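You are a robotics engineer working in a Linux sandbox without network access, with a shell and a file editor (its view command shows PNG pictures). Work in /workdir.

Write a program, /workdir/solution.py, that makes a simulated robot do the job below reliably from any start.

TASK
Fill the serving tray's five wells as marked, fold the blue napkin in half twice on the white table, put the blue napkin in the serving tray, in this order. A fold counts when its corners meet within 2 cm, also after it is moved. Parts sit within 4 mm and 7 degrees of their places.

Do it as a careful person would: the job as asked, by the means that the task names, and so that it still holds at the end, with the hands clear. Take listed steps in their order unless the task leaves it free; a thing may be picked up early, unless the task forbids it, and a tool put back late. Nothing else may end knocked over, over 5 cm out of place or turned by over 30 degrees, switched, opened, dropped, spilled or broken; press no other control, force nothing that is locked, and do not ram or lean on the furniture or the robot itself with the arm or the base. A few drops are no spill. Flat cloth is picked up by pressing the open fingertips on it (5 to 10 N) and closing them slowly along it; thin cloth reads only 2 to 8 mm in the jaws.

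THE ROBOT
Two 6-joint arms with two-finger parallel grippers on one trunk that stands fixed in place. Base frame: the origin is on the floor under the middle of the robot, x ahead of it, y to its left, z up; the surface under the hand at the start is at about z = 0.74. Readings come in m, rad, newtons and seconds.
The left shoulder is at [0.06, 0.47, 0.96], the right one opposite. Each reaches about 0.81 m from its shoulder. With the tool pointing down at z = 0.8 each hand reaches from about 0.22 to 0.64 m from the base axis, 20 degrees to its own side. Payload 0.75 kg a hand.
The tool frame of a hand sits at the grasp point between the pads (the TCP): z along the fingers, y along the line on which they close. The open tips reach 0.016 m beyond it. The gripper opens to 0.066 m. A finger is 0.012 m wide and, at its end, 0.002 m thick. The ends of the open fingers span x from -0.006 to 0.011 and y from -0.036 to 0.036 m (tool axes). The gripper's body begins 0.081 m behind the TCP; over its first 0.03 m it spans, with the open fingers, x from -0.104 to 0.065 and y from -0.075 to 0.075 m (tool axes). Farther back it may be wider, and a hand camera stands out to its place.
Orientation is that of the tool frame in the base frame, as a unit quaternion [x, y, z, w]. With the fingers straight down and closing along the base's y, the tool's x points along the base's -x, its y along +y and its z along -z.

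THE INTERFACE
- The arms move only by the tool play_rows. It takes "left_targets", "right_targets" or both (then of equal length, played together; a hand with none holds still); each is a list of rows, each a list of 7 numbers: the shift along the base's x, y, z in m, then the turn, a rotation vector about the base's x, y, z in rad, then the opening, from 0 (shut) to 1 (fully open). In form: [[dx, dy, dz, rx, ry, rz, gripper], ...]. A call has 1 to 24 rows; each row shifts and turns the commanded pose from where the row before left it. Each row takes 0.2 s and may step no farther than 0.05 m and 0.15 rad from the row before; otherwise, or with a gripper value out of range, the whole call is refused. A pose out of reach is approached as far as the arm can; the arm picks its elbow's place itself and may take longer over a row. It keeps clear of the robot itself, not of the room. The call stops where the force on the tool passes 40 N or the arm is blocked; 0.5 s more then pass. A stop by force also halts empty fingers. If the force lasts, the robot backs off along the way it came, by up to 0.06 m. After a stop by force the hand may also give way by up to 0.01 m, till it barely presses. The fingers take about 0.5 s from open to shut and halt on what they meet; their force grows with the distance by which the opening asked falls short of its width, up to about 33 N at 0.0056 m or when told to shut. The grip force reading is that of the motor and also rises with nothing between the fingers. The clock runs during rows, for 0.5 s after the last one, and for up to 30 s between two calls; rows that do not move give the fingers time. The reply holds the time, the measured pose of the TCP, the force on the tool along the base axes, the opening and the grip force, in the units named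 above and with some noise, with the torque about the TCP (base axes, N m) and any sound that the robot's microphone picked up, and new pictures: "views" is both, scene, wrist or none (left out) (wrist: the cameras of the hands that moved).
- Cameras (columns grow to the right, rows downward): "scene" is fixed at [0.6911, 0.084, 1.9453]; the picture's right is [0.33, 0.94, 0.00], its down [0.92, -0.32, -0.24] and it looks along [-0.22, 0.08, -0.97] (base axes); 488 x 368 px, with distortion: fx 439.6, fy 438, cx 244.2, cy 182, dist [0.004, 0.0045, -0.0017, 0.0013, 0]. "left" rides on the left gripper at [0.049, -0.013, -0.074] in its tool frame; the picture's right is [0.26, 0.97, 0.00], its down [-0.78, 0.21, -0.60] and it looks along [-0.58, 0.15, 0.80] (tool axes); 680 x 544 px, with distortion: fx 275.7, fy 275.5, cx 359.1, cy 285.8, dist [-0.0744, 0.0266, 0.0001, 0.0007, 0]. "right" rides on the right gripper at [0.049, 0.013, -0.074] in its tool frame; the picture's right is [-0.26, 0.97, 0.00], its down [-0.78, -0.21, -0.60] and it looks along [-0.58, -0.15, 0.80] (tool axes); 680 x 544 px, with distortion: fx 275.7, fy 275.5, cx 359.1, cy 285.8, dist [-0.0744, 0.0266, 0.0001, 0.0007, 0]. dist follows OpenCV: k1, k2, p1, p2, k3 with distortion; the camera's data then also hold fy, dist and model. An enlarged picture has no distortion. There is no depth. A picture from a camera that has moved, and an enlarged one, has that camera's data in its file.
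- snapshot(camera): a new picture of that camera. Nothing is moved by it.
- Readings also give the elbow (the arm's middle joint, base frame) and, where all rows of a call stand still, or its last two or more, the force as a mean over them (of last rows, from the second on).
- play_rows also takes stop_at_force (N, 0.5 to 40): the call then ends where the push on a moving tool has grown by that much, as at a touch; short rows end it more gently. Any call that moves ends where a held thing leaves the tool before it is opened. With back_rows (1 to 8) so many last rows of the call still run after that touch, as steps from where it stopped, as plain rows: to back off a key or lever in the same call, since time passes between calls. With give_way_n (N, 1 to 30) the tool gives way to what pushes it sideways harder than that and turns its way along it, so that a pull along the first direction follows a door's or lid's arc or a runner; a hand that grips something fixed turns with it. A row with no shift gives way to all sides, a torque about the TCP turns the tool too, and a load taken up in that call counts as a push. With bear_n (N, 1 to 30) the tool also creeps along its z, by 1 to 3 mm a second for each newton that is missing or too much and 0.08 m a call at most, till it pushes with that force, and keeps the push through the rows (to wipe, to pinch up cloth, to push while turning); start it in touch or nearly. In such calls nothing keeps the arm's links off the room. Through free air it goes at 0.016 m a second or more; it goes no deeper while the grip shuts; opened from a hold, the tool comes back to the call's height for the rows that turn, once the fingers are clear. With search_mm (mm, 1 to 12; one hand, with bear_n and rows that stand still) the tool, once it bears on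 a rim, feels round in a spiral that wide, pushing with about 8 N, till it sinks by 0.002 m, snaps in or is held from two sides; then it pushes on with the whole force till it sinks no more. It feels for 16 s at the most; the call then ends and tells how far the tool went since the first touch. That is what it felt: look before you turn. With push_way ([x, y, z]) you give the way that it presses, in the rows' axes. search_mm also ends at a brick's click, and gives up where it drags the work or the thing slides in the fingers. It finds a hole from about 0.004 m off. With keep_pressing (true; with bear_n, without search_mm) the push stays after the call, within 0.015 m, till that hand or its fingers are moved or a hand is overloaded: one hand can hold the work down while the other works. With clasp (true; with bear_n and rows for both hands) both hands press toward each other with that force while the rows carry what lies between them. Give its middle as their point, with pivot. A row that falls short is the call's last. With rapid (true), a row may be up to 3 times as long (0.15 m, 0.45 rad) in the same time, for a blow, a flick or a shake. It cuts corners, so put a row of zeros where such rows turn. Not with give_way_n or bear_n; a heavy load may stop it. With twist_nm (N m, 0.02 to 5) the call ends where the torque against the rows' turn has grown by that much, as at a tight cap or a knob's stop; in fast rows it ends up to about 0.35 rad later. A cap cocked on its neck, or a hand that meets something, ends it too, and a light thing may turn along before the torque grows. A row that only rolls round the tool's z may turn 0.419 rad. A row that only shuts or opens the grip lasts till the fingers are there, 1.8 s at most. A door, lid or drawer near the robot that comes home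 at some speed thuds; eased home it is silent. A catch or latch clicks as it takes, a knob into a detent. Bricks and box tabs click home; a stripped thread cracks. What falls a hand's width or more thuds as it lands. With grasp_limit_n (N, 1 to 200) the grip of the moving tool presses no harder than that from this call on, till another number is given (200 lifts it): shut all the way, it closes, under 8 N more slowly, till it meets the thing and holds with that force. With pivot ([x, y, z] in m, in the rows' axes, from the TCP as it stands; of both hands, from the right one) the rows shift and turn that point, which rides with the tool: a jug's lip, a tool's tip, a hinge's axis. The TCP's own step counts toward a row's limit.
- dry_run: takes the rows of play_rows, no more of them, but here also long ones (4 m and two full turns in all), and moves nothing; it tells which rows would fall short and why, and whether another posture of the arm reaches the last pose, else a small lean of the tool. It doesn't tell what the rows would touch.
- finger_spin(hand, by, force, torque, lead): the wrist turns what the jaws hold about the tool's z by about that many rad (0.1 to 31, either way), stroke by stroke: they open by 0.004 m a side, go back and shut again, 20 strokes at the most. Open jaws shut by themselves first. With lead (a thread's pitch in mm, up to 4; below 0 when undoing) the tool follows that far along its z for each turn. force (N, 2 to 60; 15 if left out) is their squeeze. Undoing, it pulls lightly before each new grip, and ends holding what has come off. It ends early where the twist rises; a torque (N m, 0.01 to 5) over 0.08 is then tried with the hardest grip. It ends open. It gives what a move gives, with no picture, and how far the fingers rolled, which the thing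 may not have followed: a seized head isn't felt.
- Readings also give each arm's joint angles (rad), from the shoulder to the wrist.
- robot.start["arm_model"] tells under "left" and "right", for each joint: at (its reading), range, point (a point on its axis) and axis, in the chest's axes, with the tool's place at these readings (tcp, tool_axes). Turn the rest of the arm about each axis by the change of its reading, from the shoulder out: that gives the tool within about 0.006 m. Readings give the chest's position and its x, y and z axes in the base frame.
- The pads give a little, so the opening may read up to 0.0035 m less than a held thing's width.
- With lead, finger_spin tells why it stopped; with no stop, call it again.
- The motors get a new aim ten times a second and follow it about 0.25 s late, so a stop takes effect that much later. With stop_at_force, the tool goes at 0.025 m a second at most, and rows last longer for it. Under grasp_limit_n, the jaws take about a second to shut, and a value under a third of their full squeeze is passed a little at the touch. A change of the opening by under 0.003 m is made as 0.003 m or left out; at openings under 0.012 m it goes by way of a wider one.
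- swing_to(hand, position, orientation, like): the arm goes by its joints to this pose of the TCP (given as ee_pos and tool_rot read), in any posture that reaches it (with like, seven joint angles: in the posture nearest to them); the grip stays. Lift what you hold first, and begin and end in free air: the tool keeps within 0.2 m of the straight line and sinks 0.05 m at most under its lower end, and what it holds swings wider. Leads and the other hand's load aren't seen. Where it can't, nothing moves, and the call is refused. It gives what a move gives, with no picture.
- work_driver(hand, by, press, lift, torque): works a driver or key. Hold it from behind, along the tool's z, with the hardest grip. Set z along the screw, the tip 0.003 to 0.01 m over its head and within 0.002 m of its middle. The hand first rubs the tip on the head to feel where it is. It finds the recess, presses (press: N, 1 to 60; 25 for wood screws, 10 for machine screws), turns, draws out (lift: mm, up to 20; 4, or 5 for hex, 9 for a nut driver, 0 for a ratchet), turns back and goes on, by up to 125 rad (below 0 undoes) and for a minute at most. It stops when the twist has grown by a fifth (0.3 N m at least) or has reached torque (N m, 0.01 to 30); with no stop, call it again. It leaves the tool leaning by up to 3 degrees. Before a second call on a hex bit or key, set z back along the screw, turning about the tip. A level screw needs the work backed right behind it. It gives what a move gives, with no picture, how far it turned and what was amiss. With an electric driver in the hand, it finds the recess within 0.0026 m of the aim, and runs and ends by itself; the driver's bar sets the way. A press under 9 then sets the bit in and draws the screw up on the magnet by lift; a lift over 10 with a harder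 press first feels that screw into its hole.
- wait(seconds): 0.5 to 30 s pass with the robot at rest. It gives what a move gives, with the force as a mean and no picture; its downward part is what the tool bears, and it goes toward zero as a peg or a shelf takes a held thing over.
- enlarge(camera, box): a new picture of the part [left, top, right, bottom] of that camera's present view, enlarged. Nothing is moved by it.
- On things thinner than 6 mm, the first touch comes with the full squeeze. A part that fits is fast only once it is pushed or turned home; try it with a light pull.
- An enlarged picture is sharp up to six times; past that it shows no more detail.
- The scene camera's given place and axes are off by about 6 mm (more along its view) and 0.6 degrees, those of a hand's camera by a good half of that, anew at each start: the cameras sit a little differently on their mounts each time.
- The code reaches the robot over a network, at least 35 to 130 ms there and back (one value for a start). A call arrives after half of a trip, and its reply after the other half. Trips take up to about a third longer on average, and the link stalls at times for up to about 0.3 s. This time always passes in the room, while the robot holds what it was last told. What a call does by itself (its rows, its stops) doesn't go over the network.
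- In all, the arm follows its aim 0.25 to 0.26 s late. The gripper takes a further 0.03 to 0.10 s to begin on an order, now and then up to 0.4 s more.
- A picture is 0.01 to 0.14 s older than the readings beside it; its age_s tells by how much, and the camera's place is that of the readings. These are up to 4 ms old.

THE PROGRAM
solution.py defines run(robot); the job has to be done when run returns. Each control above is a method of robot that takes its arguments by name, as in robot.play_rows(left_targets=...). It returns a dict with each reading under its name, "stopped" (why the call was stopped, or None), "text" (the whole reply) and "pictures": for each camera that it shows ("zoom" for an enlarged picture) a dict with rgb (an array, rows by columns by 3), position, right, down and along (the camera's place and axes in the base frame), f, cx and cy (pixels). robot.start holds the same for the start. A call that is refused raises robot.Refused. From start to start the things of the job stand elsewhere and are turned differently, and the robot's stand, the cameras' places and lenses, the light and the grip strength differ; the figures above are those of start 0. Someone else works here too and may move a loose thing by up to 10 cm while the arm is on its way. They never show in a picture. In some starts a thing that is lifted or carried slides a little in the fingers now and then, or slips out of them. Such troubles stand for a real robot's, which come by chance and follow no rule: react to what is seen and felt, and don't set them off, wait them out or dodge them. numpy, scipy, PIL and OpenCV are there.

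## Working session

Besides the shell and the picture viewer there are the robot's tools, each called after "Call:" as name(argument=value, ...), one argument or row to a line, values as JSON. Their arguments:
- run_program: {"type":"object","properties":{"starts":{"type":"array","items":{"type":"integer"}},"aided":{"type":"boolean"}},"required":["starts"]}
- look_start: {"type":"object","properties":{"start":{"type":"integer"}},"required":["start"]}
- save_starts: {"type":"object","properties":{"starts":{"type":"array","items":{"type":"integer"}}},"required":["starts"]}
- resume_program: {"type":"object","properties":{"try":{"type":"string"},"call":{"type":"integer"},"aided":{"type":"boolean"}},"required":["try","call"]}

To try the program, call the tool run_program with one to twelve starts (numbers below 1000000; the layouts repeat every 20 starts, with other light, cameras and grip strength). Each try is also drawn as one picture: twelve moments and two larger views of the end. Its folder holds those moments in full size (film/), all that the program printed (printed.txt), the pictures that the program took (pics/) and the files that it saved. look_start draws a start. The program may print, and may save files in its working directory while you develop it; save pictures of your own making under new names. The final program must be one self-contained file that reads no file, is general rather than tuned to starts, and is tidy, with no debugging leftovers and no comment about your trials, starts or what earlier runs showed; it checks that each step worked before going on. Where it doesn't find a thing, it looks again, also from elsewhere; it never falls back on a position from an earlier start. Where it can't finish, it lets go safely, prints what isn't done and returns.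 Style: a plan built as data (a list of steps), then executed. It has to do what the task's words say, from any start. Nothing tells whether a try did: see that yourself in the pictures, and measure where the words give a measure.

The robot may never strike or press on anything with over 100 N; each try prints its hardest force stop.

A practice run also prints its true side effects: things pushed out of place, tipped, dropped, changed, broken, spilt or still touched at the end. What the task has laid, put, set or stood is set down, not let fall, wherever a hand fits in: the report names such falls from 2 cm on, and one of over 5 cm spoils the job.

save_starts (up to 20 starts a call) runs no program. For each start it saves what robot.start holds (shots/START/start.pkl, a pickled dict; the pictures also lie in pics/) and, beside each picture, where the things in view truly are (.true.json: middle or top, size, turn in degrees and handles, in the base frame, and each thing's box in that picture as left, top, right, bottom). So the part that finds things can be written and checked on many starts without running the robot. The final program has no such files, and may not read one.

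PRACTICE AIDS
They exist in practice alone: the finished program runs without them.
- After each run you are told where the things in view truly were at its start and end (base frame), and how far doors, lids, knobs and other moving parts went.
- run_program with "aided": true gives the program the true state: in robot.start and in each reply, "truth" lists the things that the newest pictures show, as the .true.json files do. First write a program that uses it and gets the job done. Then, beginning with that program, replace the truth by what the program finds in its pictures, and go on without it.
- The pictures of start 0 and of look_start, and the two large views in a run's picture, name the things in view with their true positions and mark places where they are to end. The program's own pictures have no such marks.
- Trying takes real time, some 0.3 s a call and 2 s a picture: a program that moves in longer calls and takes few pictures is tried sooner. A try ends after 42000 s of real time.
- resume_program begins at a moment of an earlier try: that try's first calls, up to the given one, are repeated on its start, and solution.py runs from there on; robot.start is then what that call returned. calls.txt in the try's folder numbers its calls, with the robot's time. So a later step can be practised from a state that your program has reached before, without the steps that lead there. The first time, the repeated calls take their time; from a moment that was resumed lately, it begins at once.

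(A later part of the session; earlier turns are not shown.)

```bash
cd /workdir && ls -la . dev src && wc -l src/*.py dev/*.py && cat dev/build.sh
```

```text
.:
total 92
drwxr-xr-x   9 agent agent  4096 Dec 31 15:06 .
drwxr-xr-x  22 root  root   4096 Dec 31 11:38 ..
drwxr-xr-x   2 agent agent  4096 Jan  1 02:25 __pycache__
drwxr-xr-x   2 agent agent  4096 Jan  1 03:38 dev
drwxr-xr-x   2 agent agent  4096 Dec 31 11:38 pics
drwxr-xr-x 124 agent agent  4096 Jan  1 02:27 runs
drwxr-xr-x  22 agent agent  4096 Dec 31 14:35 shots
-rw-r--r--   1 agent agent 53897 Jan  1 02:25 solution.py
drwxr-xr-x   2 agent agent  4096 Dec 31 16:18 src
drwxr-xr-x   3 agent agent  4096 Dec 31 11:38 start0

dev:
total 104132
drwxr-xr-x 2 agent agent     4096 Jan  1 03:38 .
drwxr-xr-x 9 agent agent     4096 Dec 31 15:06 ..
-rw-r--r-- 1 agent agent     7965 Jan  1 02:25 base.py
-rwxr-xr-x 1 agent agent      111 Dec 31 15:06 build.sh
-rw-r--r-- 1 agent agent      369 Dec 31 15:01 col.py
-rw-r--r-- 1 agent agent     1364 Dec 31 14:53 e.py
-rw-r--r-- 1 agent agent     3494 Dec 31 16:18 e1.py
-rw-r--r-- 1 agent agent      798 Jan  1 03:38 e10.py
-rw-r--r-- 1 agent agent     7240 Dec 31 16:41 e2.py
-rw-r--r-- 1 agent agent     8591 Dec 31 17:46 e3.py
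-rw-r--r-- 1 agent agent     1635 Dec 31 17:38 e3a.py
-rw-r--r-- 1 agent agent     1606 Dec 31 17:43 e3b.py
-rw-r--r-- 1 agent agent     3114 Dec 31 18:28 e4.py
-rw-r--r-- 1 agent agent     1738 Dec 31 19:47 e5.py
-rw-r--r-- 1 agent agent     8326 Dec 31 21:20 e6.py
-rw-r--r-- 1 agent agent    10094 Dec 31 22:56 e7.py
-rw-r--r-- 1 agent agent     5792 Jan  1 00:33 e8.py
-rw-r--r-- 1 agent agent     6221 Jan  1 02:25 e9.py
-rw-r--r-- 1 agent agent     1531 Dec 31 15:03 errm.py
-rw-r--r-- 1 agent agent     2652 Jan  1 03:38 fake.py
-rw-r--r-- 1 agent agent     3623 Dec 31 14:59 fing.pkl
-rw-r--r-- 1 agent agent     1574 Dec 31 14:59 fing.py
-rw-r--r-- 1 agent agent     4164 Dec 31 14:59 fing2.py
-rw-r--r-- 1 agent agent     1252 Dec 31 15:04 fric.py
-rw-r--r-- 1 agent agent     1248 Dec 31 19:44 lag.py
-rw-r--r-- 1 agent agent    14025 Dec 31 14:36 layouts.txt
-rw-r--r-- 1 agent agent     4082 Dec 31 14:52 lib0.py
-rw-r--r-- 1 agent agent  2532812 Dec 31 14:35 m_left0.png
-rw-r--r-- 1 agent agent  2345642 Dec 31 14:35 m_left1.png
-rw-r--r-- 1 agent agent  2586527 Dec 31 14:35 m_right0.png
-rw-r--r-- 1 agent agent  2485986 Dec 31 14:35 m_right1.png
-rw-r--r-- 1 agent agent  2681599 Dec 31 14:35 m_scene0.png
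-rw-r--r-- 1 agent agent  2660808 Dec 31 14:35 m_scene1.png
-rw-r--r-- 1 agent agent      567 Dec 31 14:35 mont.py
-rw-r--r-- 1 agent agent     2884 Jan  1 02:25 nip.py
-rw-r--r-- 1 agent agent   487511 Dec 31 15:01 o0.png
-rw-r--r-- 1 agent agent   520043 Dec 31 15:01 o5.png
-rw-r--r-- 1 agent agent   492251 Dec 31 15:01 o9.png
-rw-r--r-- 1 agent agent      399 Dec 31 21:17 offl.py
-rw-r--r-- 1 agent agent     4653 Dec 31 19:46 old_cloth_see.py
-rw-r--r-- 1 agent agent      975 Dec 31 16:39 pic.py
-rw-r--r-- 1 agent agent     1144 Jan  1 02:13 rec.py
-rw-r--r-- 1 agent agent      733 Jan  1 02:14 recpic.py
-rw-r--r-- 1 agent agent     8703 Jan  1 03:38 scoop.py
-rw-r--r-- 1 agent agent      655 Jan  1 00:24 sum.py
-rw-r--r-- 1 agent agent    62606 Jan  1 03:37 t.png
-rw-r--r-- 1 agent agent     1525 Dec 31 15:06 t1.py
-rw-r--r-- 1 agent agent     1075 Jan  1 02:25 t10.py
-rw-r--r-- 1 agent agent     1220 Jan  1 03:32 t11.py
-rw-r--r-- 1 agent agent     1036 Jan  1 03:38 t12.py
-rw-r--r-- 1 agent agent      920 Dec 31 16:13 t2.py
-rw-r--r-- 1 agent agent      569 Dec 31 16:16 t3.py
-rw-r--r-- 1 agent agent      584 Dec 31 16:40 t4.py
-rw-r--r-- 1 agent agent     1927 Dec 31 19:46 t5.py
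-rw-r--r-- 1 agent agent     1158 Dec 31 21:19 t6.py
-rw-r--r-- 1 agent agent     1606 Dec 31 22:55 t7.py
-rw-r--r-- 1 agent agent      873 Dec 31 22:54 t8.py
-rw-r--r-- 1 agent agent      937 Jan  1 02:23 t9.py
-rw-r--r-- 1 agent agent  2497223 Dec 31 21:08 t_a.png
-rw-r--r-- 1 agent agent  3086414 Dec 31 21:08 t_b.png
-rw-r--r-- 1 agent agent      776 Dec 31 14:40 tile.py
-rw-r--r-- 1 agent agent 83883869 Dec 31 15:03 trayfits.pkl
-rw-r--r-- 1 agent agent     5053 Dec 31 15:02 traym.py
-rw-r--r-- 1 agent agent     1968 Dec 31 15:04 util.py

src:
total 52
drwxr-xr-x 2 agent agent  4096 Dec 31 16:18 .
drwxr-xr-x 9 agent agent  4096 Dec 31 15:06 ..
-rw-r--r-- 1 agent agent 10741 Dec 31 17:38 a_geom.py
-rw-r--r-- 1 agent agent 17177 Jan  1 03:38 b_arm.py
-rw-r--r-- 1 agent agent  7311 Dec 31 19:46 c_cloth_see.py
-rw-r--r-- 1 agent agent  1739 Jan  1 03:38 z_dev.py
   248 src/a_geom.py
   331 src/b_arm.py
   139 src/c_cloth_see.py
    37 src/z_dev.py
   109 dev/base.py
     9 dev/col.py
    22 dev/e.py
    50 dev/e1.py
    10 dev/e10.py
    95 dev/e2.py
   117 dev/e3.py
    19 dev/e3a.py
    20 dev/e3b.py
    35 dev/e4.py
    22 dev/e5.py
   106 dev/e6.py
   117 dev/e7.py
    65 dev/e8.py
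    67 dev/e9.py
    25 dev/errm.py
    33 dev/fake.py
    28 dev/fing.py
    70 dev/fing2.py
    21 dev/fric.py
    23 dev/lag.py
    76 dev/lib0.py
    12 dev/mont.py
    35 dev/nip.py
     8 dev/offl.py
    90 dev/old_cloth_see.py
    16 dev/pic.py
    16 dev/rec.py
    13 dev/recpic.py
    93 dev/scoop.py
    12 dev/sum.py
    29 dev/t1.py
    12 dev/t10.py
    22 dev/t11.py
    17 dev/t12.py
    19 dev/t2.py
    10 dev/t3.py
     9 dev/t4.py
    26 dev/t5.py
    14 dev/t6.py
    19 dev/t7.py
    16 dev/t8.py
    16 dev/t9.py
    14 dev/tile.py
    77 dev/traym.py
    35 dev/util.py
  2524 total
#!/bin/bash
cd /workdir; cat src/[a-y]_*.py src/z_dev.py "$@" > solution.py; python3 -m py_compile solution.py
```

```bash
cd /workdir && cat src/a_geom.py src/b_arm.py
```

```text
"""Fills the serving tray's wells, folds the napkin twice and lays it in the tray."""
import re

import cv2
import numpy as np
from scipy import ndimage
from scipy.optimize import least_squares
from scipy.spatial.transform import Rotation

HANDS = ("left", "right")
UP = np.array([0.0, 0.0, 1.0])
TABLE_Z = 0.74


# ---------------------------------------------------------------- geometry

def turn(vector):
    return Rotation.from_rotvec(vector).as_matrix()


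def turn_vector(matrix):
    return Rotation.from_matrix(matrix[:3, :3]).as_rotvec()


def pose(position=(0, 0, 0), axes=None):
    result = np.eye(4)
    result[:3, 3] = position
    if axes is not None:
        result[:3, :3] = axes[:3, :3]
    return result


def inverse(frame):
    return pose(-frame[:3, :3].T @ frame[:3, 3], frame[:3, :3].T)


def apply(frame, points):
    return np.asarray(points, float) @ frame[:3, :3].T + frame[:3, 3]


def nudged(frame, step, pivot=None):
    """The frame shifted by step[:3] and turned by step[3:] about the pivot (default: its origin)."""
    pivot = frame[:3, 3] if pivot is None else pivot
    rotation = turn(step[3:6])
    return pose(pivot + step[:3] + rotation @ (frame[:3, 3] - pivot), rotation @ frame[:3, :3])


def gap(frame, other):
    """The step that takes the frame to the other one."""
    return np.r_[other[:3, 3] - frame[:3, 3], turn_vector(other[:3, :3] @ frame[:3, :3].T)]


def unit(vectors):
    return vectors / (np.linalg.norm(vectors, axis=-1, keepdims=True) + 1e-12)


def heading(vector):
    return np.arctan2(vector[1], vector[0])


def level(angle):
    return np.array([np.cos(angle), np.sin(angle), 0.0])


def wrap(angle):
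    return (angle + np.pi) % (2 * np.pi) - np.pi


def pointing_down(yaw, lean=0.0):
    """Tool axes with the hand camera facing along yaw and the fingers leaning that way."""
    return turn(UP * yaw) @ turn([0, -lean, 0]) @ np.diag([-1.0, 1.0, -1.0])


def grid(*axes):
    return np.stack(np.meshgrid(*axes, indexing="ij"), -1).reshape(-1, len(axes))


# ---------------------------------------------------------------- pictures

class View:
    """A picture together with its lens and the place of its camera."""

    def __init__(self, picture):
        self.rgb = np.asarray(picture["rgb"], np.float32)
        self.size = np.array(self.rgb.shape[1::-1])
        axes = np.stack([picture["right"], picture["down"], picture["along"]], 1)
        self.camera = pose(picture["position"], Rotation.from_matrix(axes).as_matrix())
        self.focal = np.array([picture["f"], picture.get("fy", picture["f"])])
        self.middle = np.array([picture["cx"], picture["cy"]])
        self.dist = np.array(picture.get("dist", np.zeros(5)), float)
        self.hidden = np.zeros(self.rgb.shape[:2], np.uint8)
        self.white = np.percentile(self.rgb[::4, ::4, 1], 95)
        self._blurred = {}

    def project(self, points, camera=None):
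        local = apply(inverse(self.camera if camera is None else camera), points)
        return self.pixels(local)

    def pixels(self, local):
        depth = np.maximum(local[..., 2], 0.3 * np.linalg.norm(local, axis=-1))
        x, y = local[..., 0] / depth, local[..., 1] / depth
        k1, k2, p1, p2, k3 = self.dist
        r = x * x + y * y
        gain = 1 + r * (k1 + r * (k2 + r * k3))
        bent = np.stack([x * gain + 2 * p1 * x * y + p2 * (r + 2 * x * x),
                         y * gain + p1 * (r + 2 * y * y) + 2 * p2 * x * y], -1)
        return bent * self.focal + self.middle

    def on_plane(self, pixels, height, camera=None):
        camera = self.camera if camera is None else camera
        flat = (np.asarray(pixels, float).reshape(-1, 1, 2) - self.middle) / self.focal
        flat = cv2.undistortPoints(flat, np.eye(3), self.dist).reshape(-1, 2)
        rays = np.c_[flat, np.ones(len(flat))] @ camera[:3, :3].T
        return camera[:3, 3] + rays * ((height - camera[2, 3]) / rays[:, 2:])

    def sees(self, pixels, margin=3):
        inside = ((pixels > margin) & (pixels < self.size - 1 - margin)).all(-1)
        index = np.clip(pixels, 0, self.size - 1).astype(int)
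        return inside & (self.hidden[index[..., 1], index[..., 0]] == 0)

    def colour(self, pixels, blur=0.7):
        if blur not in self._blurred:
            self._blurred[blur] = cv2.GaussianBlur(self.rgb, (0, 0), blur)
        return sample(self._blurred[blur], pixels)


def sample(image, pixels):
    """The image's values at these pixel positions, interpolated."""
    flat = np.asarray(pixels, np.float32).reshape(-1, 2)
    padded = np.pad(flat, ((0, -len(flat) % 1024 or 1024 * (len(flat) == 0)), (0, 0))).reshape(-1, 1024, 2)
    values = cv2.remap(image, padded, None, cv2.INTER_LINEAR, borderMode=cv2.BORDER_REPLICATE)
    return values.reshape(-1, *image.shape[2:])[:len(flat)].reshape(*np.shape(pixels)[:-1], *image.shape[2:])


class Edges:
    """Points on a thing's edges, each with its direction and its look.

    A look is the change of log colour from the edge's left to its right, then the least brightness of its lighter
    side as a share of the picture's white.
    """

    def __init__(self, points=(), tangents=(), looks=()):
        self.points, self.tangents = np.reshape(points, (-1, 3)), np.reshape(tangents, (-1, 3))
        self.looks = np.reshape(looks, (-1, 4))

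    def __len__(self):
        return len(self.points)

    def __add__(self, other):
        return Edges(np.r_[self.points, other.points], np.r_[self.tangents, other.tangents],
                     np.r_[self.looks, other.looks])

    def __getitem__(self, index):
        return Edges(self.points[index], self.tangents[index], self.looks[index])

    def moved(self, frame):
        return Edges(apply(frame, self.points), self.tangents @ frame[:3, :3].T, self.looks)

    @staticmethod
    def line(start, end, look, count):
        start, end = np.array(start, float), np.array(end, float)
        shares = (np.arange(count)[:, None] + 1) / (count + 1)
        return Edges(start + shares * (end - start), [unit(end - start)] * count, [look] * count)

    @staticmethod
    def circle(middle, radius, look, count):
        angles = np.arange(count) * 2 * np.pi / count
        radial = np.stack([np.cos(angles), np.sin(angles), 0 * angles], 1)
        return Edges(middle + radius * radial, np.cross(UP, radial), [look] * count)

    def in_picture(self, view, camera):
        """Pixel positions, and the unit normals that point to each edge's right."""
        pixels = view.project(self.points, camera)
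        along = unit(view.project(self.points + 1e-4 * self.tangents, camera) - pixels)
        return pixels, np.stack([-along[:, 1], along[:, 0]], 1)


def likeness(view, left, right, looks):
    """Near 1 where the colours left and right of an edge have the expected look, 0 or less where they don't."""
    seen, expected = np.log((right + 8) / (left + 8)), looks[..., :3]
    dot = np.einsum("...i,...i", seen, expected)
    power = (expected ** 2).sum(-1)
    astray = np.maximum(np.einsum("...i,...i", seen, seen) - dot ** 2 / power, 0) / power
    score = np.clip(dot / power, -0.3, 1.0) - 1.5 * np.minimum(np.sqrt(astray), 0.4) * (dot > 0)
    light = np.maximum(left[..., 1], right[..., 1]) >= looks[..., 3] * view.white
    return np.where(light, score, np.minimum(score, 0))


def locate_edges(view, edges, camera, radius):
    """Where each edge lies in the picture, sought along its normal; also which were in view and which were found."""
    pixels, normals = edges.in_picture(view, camera)
    offsets = np.arange(-radius - 2, radius + 2.01, 0.5)
    colours = view.colour(pixels[:, None] + normals[:, None] * offsets[:, None])
    score = likeness(view, colours[:, :-8], colours[:, 8:], edges.looks[:, None])
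    slope = np.maximum(((colours[:, 6:-2] - colours[:, 2:-6]) * unit(edges.looks[:, None, :3])).sum(-1), 0)
    offsets = offsets[4:-4]
    merit = np.maximum(score, 0) * np.sqrt(slope) * np.exp(-0.5 * (offsets / (radius + 1)) ** 2)
    best = merit.argmax(1)
    near = slope * (abs(offsets - offsets[best][:, None]) <= 2)
    weights = np.maximum(near - 0.6 * near.max(1, keepdims=True), 0) + 1e-9 * (offsets == offsets[best][:, None])
    shift = (weights * offsets).sum(1) / weights.sum(1)
    visible = view.sees(pixels + 3 * normals) & view.sees(pixels - 3 * normals)
    found = visible & (score[np.arange(len(best)), best] > 0.25) & (abs(shift) < radius - 0.25)
    return pixels + normals * shift[:, None], normals, visible, found


class Fit:
    """Parameters refined till a model's edges lie on those of a picture.

    edges_at(parameters) gives the edges and camera_at(parameters) the camera's pose among them. The parameters are
    scaled so that each is expected to be about 1 or less, and are held toward zero by that much.
    """

    def __init__(self, view, edges_at, camera_at, guess, radii=(8, 5, 3, 3)):
        x = np.array(guess, float)
        for radius in radii:
            targets, normals, visible, found = locate_edges(view, edges_at(x), camera_at(x), radius)

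            def misfit(y):
                return ((view.project(edges_at(y).points, camera_at(y)) - targets) * normals).sum(1)[found]

            errors = misfit(x)
            slopes = np.stack([(misfit(x + 1e-3 * row) - errors) * 1e3 for row in np.eye(len(x))], 1)
            for _ in range(4):
                weights = 1 / (1 + (errors / (0.25 * radius)) ** 2) / 1.5 ** 2
                normal = slopes.T @ (slopes * weights[:, None]) + np.eye(len(x))
                x -= np.linalg.solve(normal, slopes.T @ (weights * errors) + x)
                errors = misfit(x)
        self.x, self.covariance = x, np.linalg.inv(normal)
        self.count = int((abs(errors) < 1.2).sum())
        self.share = self.count / max(visible.sum(), 1)


def best_camera(view, edges, camera, pivot, steps, width):
    """Of the camera's poses after these steps about the pivot, the one under which the edges match best."""
    edges = edges[view.sees(view.project(edges.points, camera), -20)]
    if len(edges) < 10:
        return camera
    edges = edges[::len(edges) // 200 + 1]
    _, normals = edges.in_picture(view, camera)
    scores = []
    for chunk in np.array_split(steps, len(steps) // 400 + 1):
        turns = Rotation.from_rotvec(chunk[:, 3:]).as_matrix()
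        places = pivot + chunk[:, :3] + turns @ (camera[:3, 3] - pivot)
        pixels = view.pixels((edges.points - places[:, None]) @ (turns @ camera[:3, :3]))
        left, right = (view.colour(pixels + side * width * normals, width / 2) for side in (-1, 1))
        scores.append((likeness(view, left, right, edges.looks) * view.sees(pixels)).sum(1))
    return nudged(camera, steps[np.concatenate(scores).argmax()], pivot)


# ---------------------------------------------------------------- the arms

FULL_OPENING = 0.066
TIP = np.array([0.0035, 0.0, 0.016])
FINGER_OUTLINE = np.array([[0.01593, 0.01748, -0.02], [0.00856, 0.0005, 0.01757],
                           [-0.00134, 0.00007, 0.01647], [-0.02433, 0.00638, -0.048]])
FINGER_LOOK = (1.0, 0.9, 0.9, 0.0)
MOVING_JOINTS = [0, 1, 3, 4, 5, 6]
LONGEST_SPAN = 0.586


class Trouble(Exception):
    """A step did not work out."""


def finger_outlines(width):
    return [(FINGER_OUTLINE + [0, width / 2, 0]) * [1, side, 1] for side in (-1, 1)]


def finger_edges(width):
    edges = Edges()
    for outline in finger_outlines(width):
        for index, count in enumerate((14, 5, 20)):
            ends = outline[index:index + 2]
            edges += Edges.line(*(ends if outline[0, 1] > 0 else ends[::-1]), FINGER_LOOK, count)
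    return edges


class Arm:
    """One arm: its kinematics, and what the pictures have shown of how its tool truly lies.

    The error of the readings is put down to offsets of the six joints, of the tool on the wrist, and of the whole arm
    in the scene camera's frame. Each fitted hand picture refines these offsets.
    """

    SPREAD = np.r_[0.012, 0.012, 0.015, 0.03, 0.025, 0.04, [0.001] * 3, 0.004, 0.004, 0.01, 0.015, 0.015, 0.002, 0.012]
    UNEXPLAINED = np.r_[[0.001] * 3, [0.003] * 3]

    def __init__(self, name, start):
        self.name, self.hand = name, 1 if name == "right" else -1
        model = start["arm_model"][name]
        chest = pose(start["chest position"], np.array(start["chest axes"]).T)
        self.joint_points = apply(chest, np.array(model["point"])[MOVING_JOINTS])
        self.joint_axes = unit(np.array(model["axis"])[MOVING_JOINTS] @ chest[:3, :3].T)
        self.rest_angles = np.array(model["at"])[MOVING_JOINTS]
        self.limits = np.array(model["range"])[MOVING_JOINTS]
        self.rest_tool = chest @ pose(model["tcp"], Rotation.from_matrix(np.array(model["tool_axes"]).T).as_matrix())
        self.shoulder = self.joint_points[1]
        self.wrist = apply(inverse(self.rest_tool), self.joint_points[4])
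        self.offsets = np.zeros(len(self.SPREAD))
        self.covariance = np.diag(self.SPREAD ** 2)
        self.extra = np.zeros(6)
        self.read(start)
        self.aim, self.opening = self.reading, min(self.width, FULL_OPENING)
        self.mount = inverse(self.reading) @ View(start["pictures"][name]).camera
        self.mount_share = 0.5

    def read(self, reply):
        name = self.name
        self.reading = pose(reply[name + "_ee_pos"], Rotation.from_quat(reply[name + "_tool_rot"]).as_matrix())
        self.angles = np.array(reply[name + "_joint angles"])[MOVING_JOINTS]
        self.width = reply[name + "_width"]
        self.force = np.array(reply.get(name + "_mean force", reply[name + "_contact_force"]))
        self.torque = np.array(reply[name + "_wrist_torque"])

    def rows(self, plan):
        """The rows of play_rows for a list of readings with their openings; too long a step is made up later."""
        rows, aim = [], self.aim
        for reading, width in plan:
            step = gap(aim, reading)
            step /= max(1.0, np.linalg.norm(step[:3]) / 0.0495, np.linalg.norm(step[3:]) / 0.148)
            rows.append([*step.tolist(), float(np.clip(width / FULL_OPENING, 0, 1))])
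            aim = nudged(aim, step)
        return rows

    def kinematics(self, angles):
        """The tool's pose at these joint angles, and how it moves with each of them."""
        frame, axes, points = np.eye(4), [], []
        for axis, point, change in zip(self.joint_axes, self.joint_points, angles - self.rest_angles):
            axes.append(frame[:3, :3] @ axis)
            points.append(apply(frame, point))
            rotation = cv2.Rodrigues(axis * change)[0]
            frame = frame @ pose(point - rotation @ point, rotation)
        tool = frame @ self.rest_tool
        return tool, np.r_[np.cross(axes, tool[:3, 3] - points).T, np.transpose(axes)]

    def angles_for(self, tool):
        """The joint angles that give this pose, with the elbow up and the wrist not flipped."""
        reach = apply(tool, self.wrist) - self.shoulder
        rest_reach = self.joint_points[4] - self.shoulder
        swing = wrap(heading(reach) - heading(rest_reach)) * self.joint_axes[0, 2]
        angles = np.r_[self.rest_angles[0] + swing, 0.3, 1.6, 0.0, 1.2, 0.0]
        angles[5] = turn_vector(tool[:3, :3] @ self.kinematics(angles)[0][:3, :3].T) @ self.kinematics(angles)[1][3:, 5]
        for _ in range(12):
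            reached, slopes = self.kinematics(angles)
            step = np.linalg.solve(slopes.T @ slopes + 1e-5 * np.eye(6), slopes.T @ gap(reached, tool))
            angles = angles + step / max(1.0, 2.5 * abs(step).max())
            if abs(step).max() < 1e-3:
                break
        return angles

    def span(self, tool):
        """How far the arm is stretched; a wrist below the shoulder counts for more, as the shoulder nears its stop."""
        reach = apply(tool, self.wrist) - self.shoulder - self.shift
        return np.linalg.norm(reach) + 0.28 * max(0.0, -reach[2])

    @property
    def shift(self):
        """Where the base's origin lies by the scene camera's reckoning."""
        return self.offsets[12:15]

    def bearing(self, point):
        return heading(point - self.shoulder)

    def reaches(self, tool, spare=0.0):
        if self.span(tool) > LONGEST_SPAN - spare:
            return False
        angles = self.angles_for(tool)
        return bool((angles > self.limits[:, 0] + 0.12).all() and (angles < self.limits[:, 1] - 0.12).all())

    def leaning(self, tool, axis=None, spare=0.0):
        """This pose, leant about the fingertips (and about the axis, if given) just enough to be in reach."""
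        tip = apply(tool, TIP)
        axis = np.cross(UP, level(self.bearing(tip))) if axis is None else axis
        options = [nudged(tool, np.r_[0, 0, 0, axis * angle * way], tip)
                   for angle in np.arange(0, 1.0, 0.01) for way in (1, -1)]
        fitting = [option for option in options if self.span(option) <= LONGEST_SPAN - spare]
        return fitting[0] if fitting else min(options, key=self.span)

    def effects(self, reading, angles):
        """How each of the offsets shifts and turns the tool."""
        axes = np.kron(np.eye(2), reading[:3, :3])
        about_up = np.r_[np.cross(UP, reading[:3, 3] - [0.5, 0.1, 0]), UP]
        return np.c_[self.kinematics(angles)[1], axes, np.eye(6)[:, :3], about_up]

    @property
    def tool(self):
        """Where the tool truly is."""
        return nudged(self.reading, self.effects(self.reading, self.angles) @ self.offsets + self.extra)

    def reading_for(self, tool):
        """The reading at which the tool truly has this pose."""
        error = self.effects(tool, self.angles_for(tool)) @ self.offsets + self.extra
        return nudged(tool, -error)

    def run_up(self, reading):
        """A pose just short of this one for every joint; coming from there, friction holds the arm back alike."""
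        slopes = self.kinematics(self.angles_for(reading))[1]
        sideways = -np.sign(slopes[:3, 0] @ slopes[:3, 3])
        return nudged(reading, -slopes @ np.radians([0.9, 2.2, -1.5, 2.0 * sideways, -2.2, 2.0]))

    def find_mount(self, view):
        """Finds where the hand camera sits on the tool from the outline of the fingers."""
        edges = finger_edges(self.width)
        across, along = np.arange(-0.010, 0.0101, 0.0014), np.arange(-0.018, 0.0181, 0.003)
        shifts = grid(across, across, along) @ self.mount[:3, :3].T
        rough = best_camera(view, edges, self.mount, np.zeros(3), np.c_[shifts, 0 * shifts], 4)
        spread = np.r_[[0.006] * 3, [0.005] * 3]
        fit = Fit(view, lambda x: edges, lambda x: nudged(self.mount, x * spread), gap(self.mount, rough) / spread)
        if fit.share > self.mount_share and fit.count > 40:
            self.mount, self.mount_share = nudged(self.mount, fit.x * spread), fit.share

    def view(self, picture):
        """A hand picture with the camera's true pose as far as known, and the fingers marked as hiding the rest."""
        view = View(picture)
        if self.mount_share < 0.75 and self.width > 0.06:
            self.find_mount(view)
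        view.camera = self.tool @ self.mount
        for back, tip, far_tip, root in finger_outlines(self.width):
            outline = np.r_[np.linspace(tip + 1.8 * (back - tip), tip, 8),
                            np.linspace(far_tip, far_tip + 1.3 * (root - far_tip), 8)]
            pixels = view.project(outline, self.mount)
            border = view.size[0] * (tip[1] > 0)
            rest = [[pixels[-1, 0], 2 * view.size[1]], [border, 2 * view.size[1]], [border, pixels[0, 1]]]
            cv2.fillPoly(view.hidden, [np.r_[pixels, rest].astype(np.int32)], 1)
        view.hidden = cv2.dilate(view.hidden, np.ones((5, 5)))
        return view

    def take_bearings(self, view, edges_from, least=50):
        """Refines the offsets from known edges in a hand picture; edges_from(eye) gives those seen from there."""
        effects = self.effects(self.reading, self.angles)
        root = np.linalg.cholesky(self.covariance)
        steps = np.c_[effects @ root, np.diag(self.UNEXPLAINED)]
        expected = effects @ self.offsets
        tool = nudged(self.reading, expected)
        camera, guess = tool @ self.mount, np.zeros(steps.shape[1])
        edges = edges_from(camera[:3, 3])
        doubt = np.linalg.norm(steps, axis=1)
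        if doubt[3:].max() > 0.012 or doubt[:3].max() > 0.004:
            shifts, turns = np.arange(-0.036, 0.0361, 0.006), np.arange(-0.12, 0.121, 0.03)
            rough = best_camera(view, edges, camera, tool[:3, 3], grid(shifts, shifts, [0], [0], [0], turns), 5)
            shifts, turns = np.array([-0.005, 0, 0.005]), np.arange(-0.03, 0.031, 0.015)
            rough = best_camera(view, edges, rough, tool[:3, 3], grid(shifts, shifts, shifts, turns, turns, turns), 3)
            guess = np.linalg.pinv(steps) @ gap(tool, rough @ inverse(self.mount))
        fit = Fit(view, lambda x: edges, lambda x: nudged(self.reading, expected + steps @ x) @ self.mount, guess)
        note("bearings", self.name, fit.count, round(fit.share, 2), round(np.linalg.norm(fit.x), 1), 1e3 * (steps @ fit.x))
        if fit.count < least or fit.share < 0.6 or np.linalg.norm(fit.x) > 6:
            return False
        size = len(self.offsets)
        self.offsets = self.offsets + root @ fit.x[:size]
        self.covariance = root @ fit.covariance[:size, :size] @ root.T + np.diag((0.01 * self.SPREAD) ** 2)
        self.extra = self.UNEXPLAINED * fit.x[size:]
        view.camera = self.tool @ self.mount
        return True


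def between(start, end, share):
    return nudged(start, share * gap(start, end))


def straight(start, end, step):
    """Poses from after start up to end, no farther apart than step."""
    way = gap(start, end)
    count = int(max(1, np.ceil(np.linalg.norm(way[:3]) / step), np.ceil(np.linalg.norm(way[3:]) / 0.14)))
    return [nudged(start, way * (index + 1) / count) for index in range(count)]


def raised(tool, height):
    return pose(tool[:3, 3] + UP * height, tool)


def tip_at(point, axes):
    """The tool pose that puts the middle between the fingertips at this point."""
    return pose(point - axes[:3, :3] @ TIP, axes)


class Body:
    """The robot: moves its arms to true poses and takes its pictures."""

    def __init__(self, robot):
        self.robot = robot
        self.arms = {name: Arm(name, robot.start) for name in HANDS}
        self.left, self.right = self.arms["left"], self.arms["right"]
        self.overview = View(robot.start["pictures"]["scene"])
        self.pictures = {}
        for arm in self.arms.values():
            arm.view(robot.start["pictures"][arm.name])

    def play(self, ways, openings=None, **options):
        """Plays a list of readings for each arm, a row each; returns why the arms stopped early, if they did.

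        An arm's opening is one number, reached gradually, or a list with one for each row. Where an arm falls a
        little short of a row, the remaining rows are played all the same.
        """
        count = max(len(way) for way in ways.values())
        plans = {}
        for arm, way in ways.items():
            opening = (openings or {}).get(arm, arm.opening)
            widths = opening if np.ndim(opening) else np.linspace(arm.opening, opening, count + 1)[1:]
            plans[arm] = list(zip(way + way[-1:] * (count - len(way)), widths))
        done = 0
        while done < count:
            last = min(done + 24, count)
            rows = {arm.name + "_targets": arm.rows(plan[done:last]) for arm, plan in plans.items()}
            reply = self.robot.play_rows(**rows, **{key: value for key, value in options.items()
                                                    if last == count or key != "views"})
            short = re.search(r"out of reach.*?row (\d+)", reply["text"])
            done = done + int(short.group(1)) if short else last
            self.pictures = reply["pictures"]
            for arm in self.arms.values():
                arm.read(reply)
            trace(self, reply, plans)
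            for arm, plan in plans.items():
                arm.aim, arm.opening = plan[done - 1]
                lag = np.linalg.norm(gap(arm.reading, arm.aim)[:3])
                if short and lag > 0.04:
                    arm.aim = arm.reading
                    raise Trouble("a pose is out of the arm's reach")
                if reply["stopped"] or lag > 0.025 or "bear_n" in options or f"{arm.name} hand out of" in reply["text"]:
                    arm.aim = arm.reading
            if reply["stopped"]:
                return reply["stopped"]
        return None

    def route(self, arm, tools, step):
        """Readings that lead through these true poses; a wide turn goes the way round that the wrist allows."""
        way = [arm.aim]
        for tool in tools:
            ends = way[-1], arm.reading_for(tool)
            if np.linalg.norm(gap(*ends)[3:]) > 0.5:
                halfway = arm.kinematics(np.mean([arm.angles_for(end) for end in ends], 0))[0]
                if np.linalg.norm(gap(halfway, between(*ends, 0.5))[3:]) > 1.2:
                    way += straight(way[-1], pose(between(*ends, 0.5)[:3, 3], halfway), step)
            way += straight(way[-1], ends[1], step)
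        return way[1:]

    def move(self, goals, openings=None, step=0.045, rest=0, **options):
        """Moves each arm through its true pose or list of them; the arms start together."""
        ways = {arm: self.route(arm, goal if isinstance(goal, list) else [goal], step) for arm, goal in goals.items()}
        return self.play({arm: way + way[-1:] * rest for arm, way in ways.items()}, openings, **options)

    def grip(self, openings, rows=1, **options):
        return self.play({arm: [arm.aim] * rows for arm in openings}, openings, **options)

    def settle(self, goals, via=None, openings=None, within=(0.0007, 0.006), tries=3, **options):
        """Brings the arms to their true poses despite the joints' friction, by way of the poses in via."""
        readings = {arm: arm.reading_for(goal) for arm, goal in goals.items()}
        for attempt in range(tries):
            ways = {}
            for arm, reading in readings.items():
                way = [arm.aim] + self.route(arm, (via or {}).get(arm, []) if attempt == 0 else [], 0.045)
                start = arm.run_up(reading)
                ways[arm] = way[1:] + straight(way[-1], start, 0.045) + [start, between(start, reading, 0.6), reading, reading]
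            stopped = self.play(ways, openings, **(options if tries == 1 else {}))
            if stopped:
                raise Trouble(f"an arm was stopped on its way ({stopped})")
            errors = {arm: gap(arm.reading, reading) for arm, reading in readings.items()}
            for arm in readings:
                note("settle", arm.name, 1e3 * errors[arm][:3], np.degrees(errors[arm][3:]))
                arm.aim = arm.reading
            readings = {arm: readings[arm] for arm, error in errors.items()
                        if np.linalg.norm(error[:3]) > within[0] or np.linalg.norm(error[3:]) > within[1]}
            if not readings:
                break

    def hand_view(self, arm):
        """What the hand camera shows now."""
        if arm.name not in self.pictures:
            self.pictures.update(self.robot.snapshot(camera=arm.name)["pictures"])
        return arm.view(self.pictures[arm.name])

    def scene_view(self, points=None):
        """A new picture from the scene camera, enlarged round the points if there are any."""
        if points is None:
            return View(self.robot.snapshot(camera="scene")["pictures"]["scene"])
        pixels = self.overview.project(points)
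        low = np.clip(pixels.min(0), 0, self.overview.size - 20)
        high = np.clip(pixels.max(0), low + 20, self.overview.size)
        return View(self.robot.enlarge(camera="scene", box=[int(v) for v in (*low, *high)])["pictures"]["zoom"])
```

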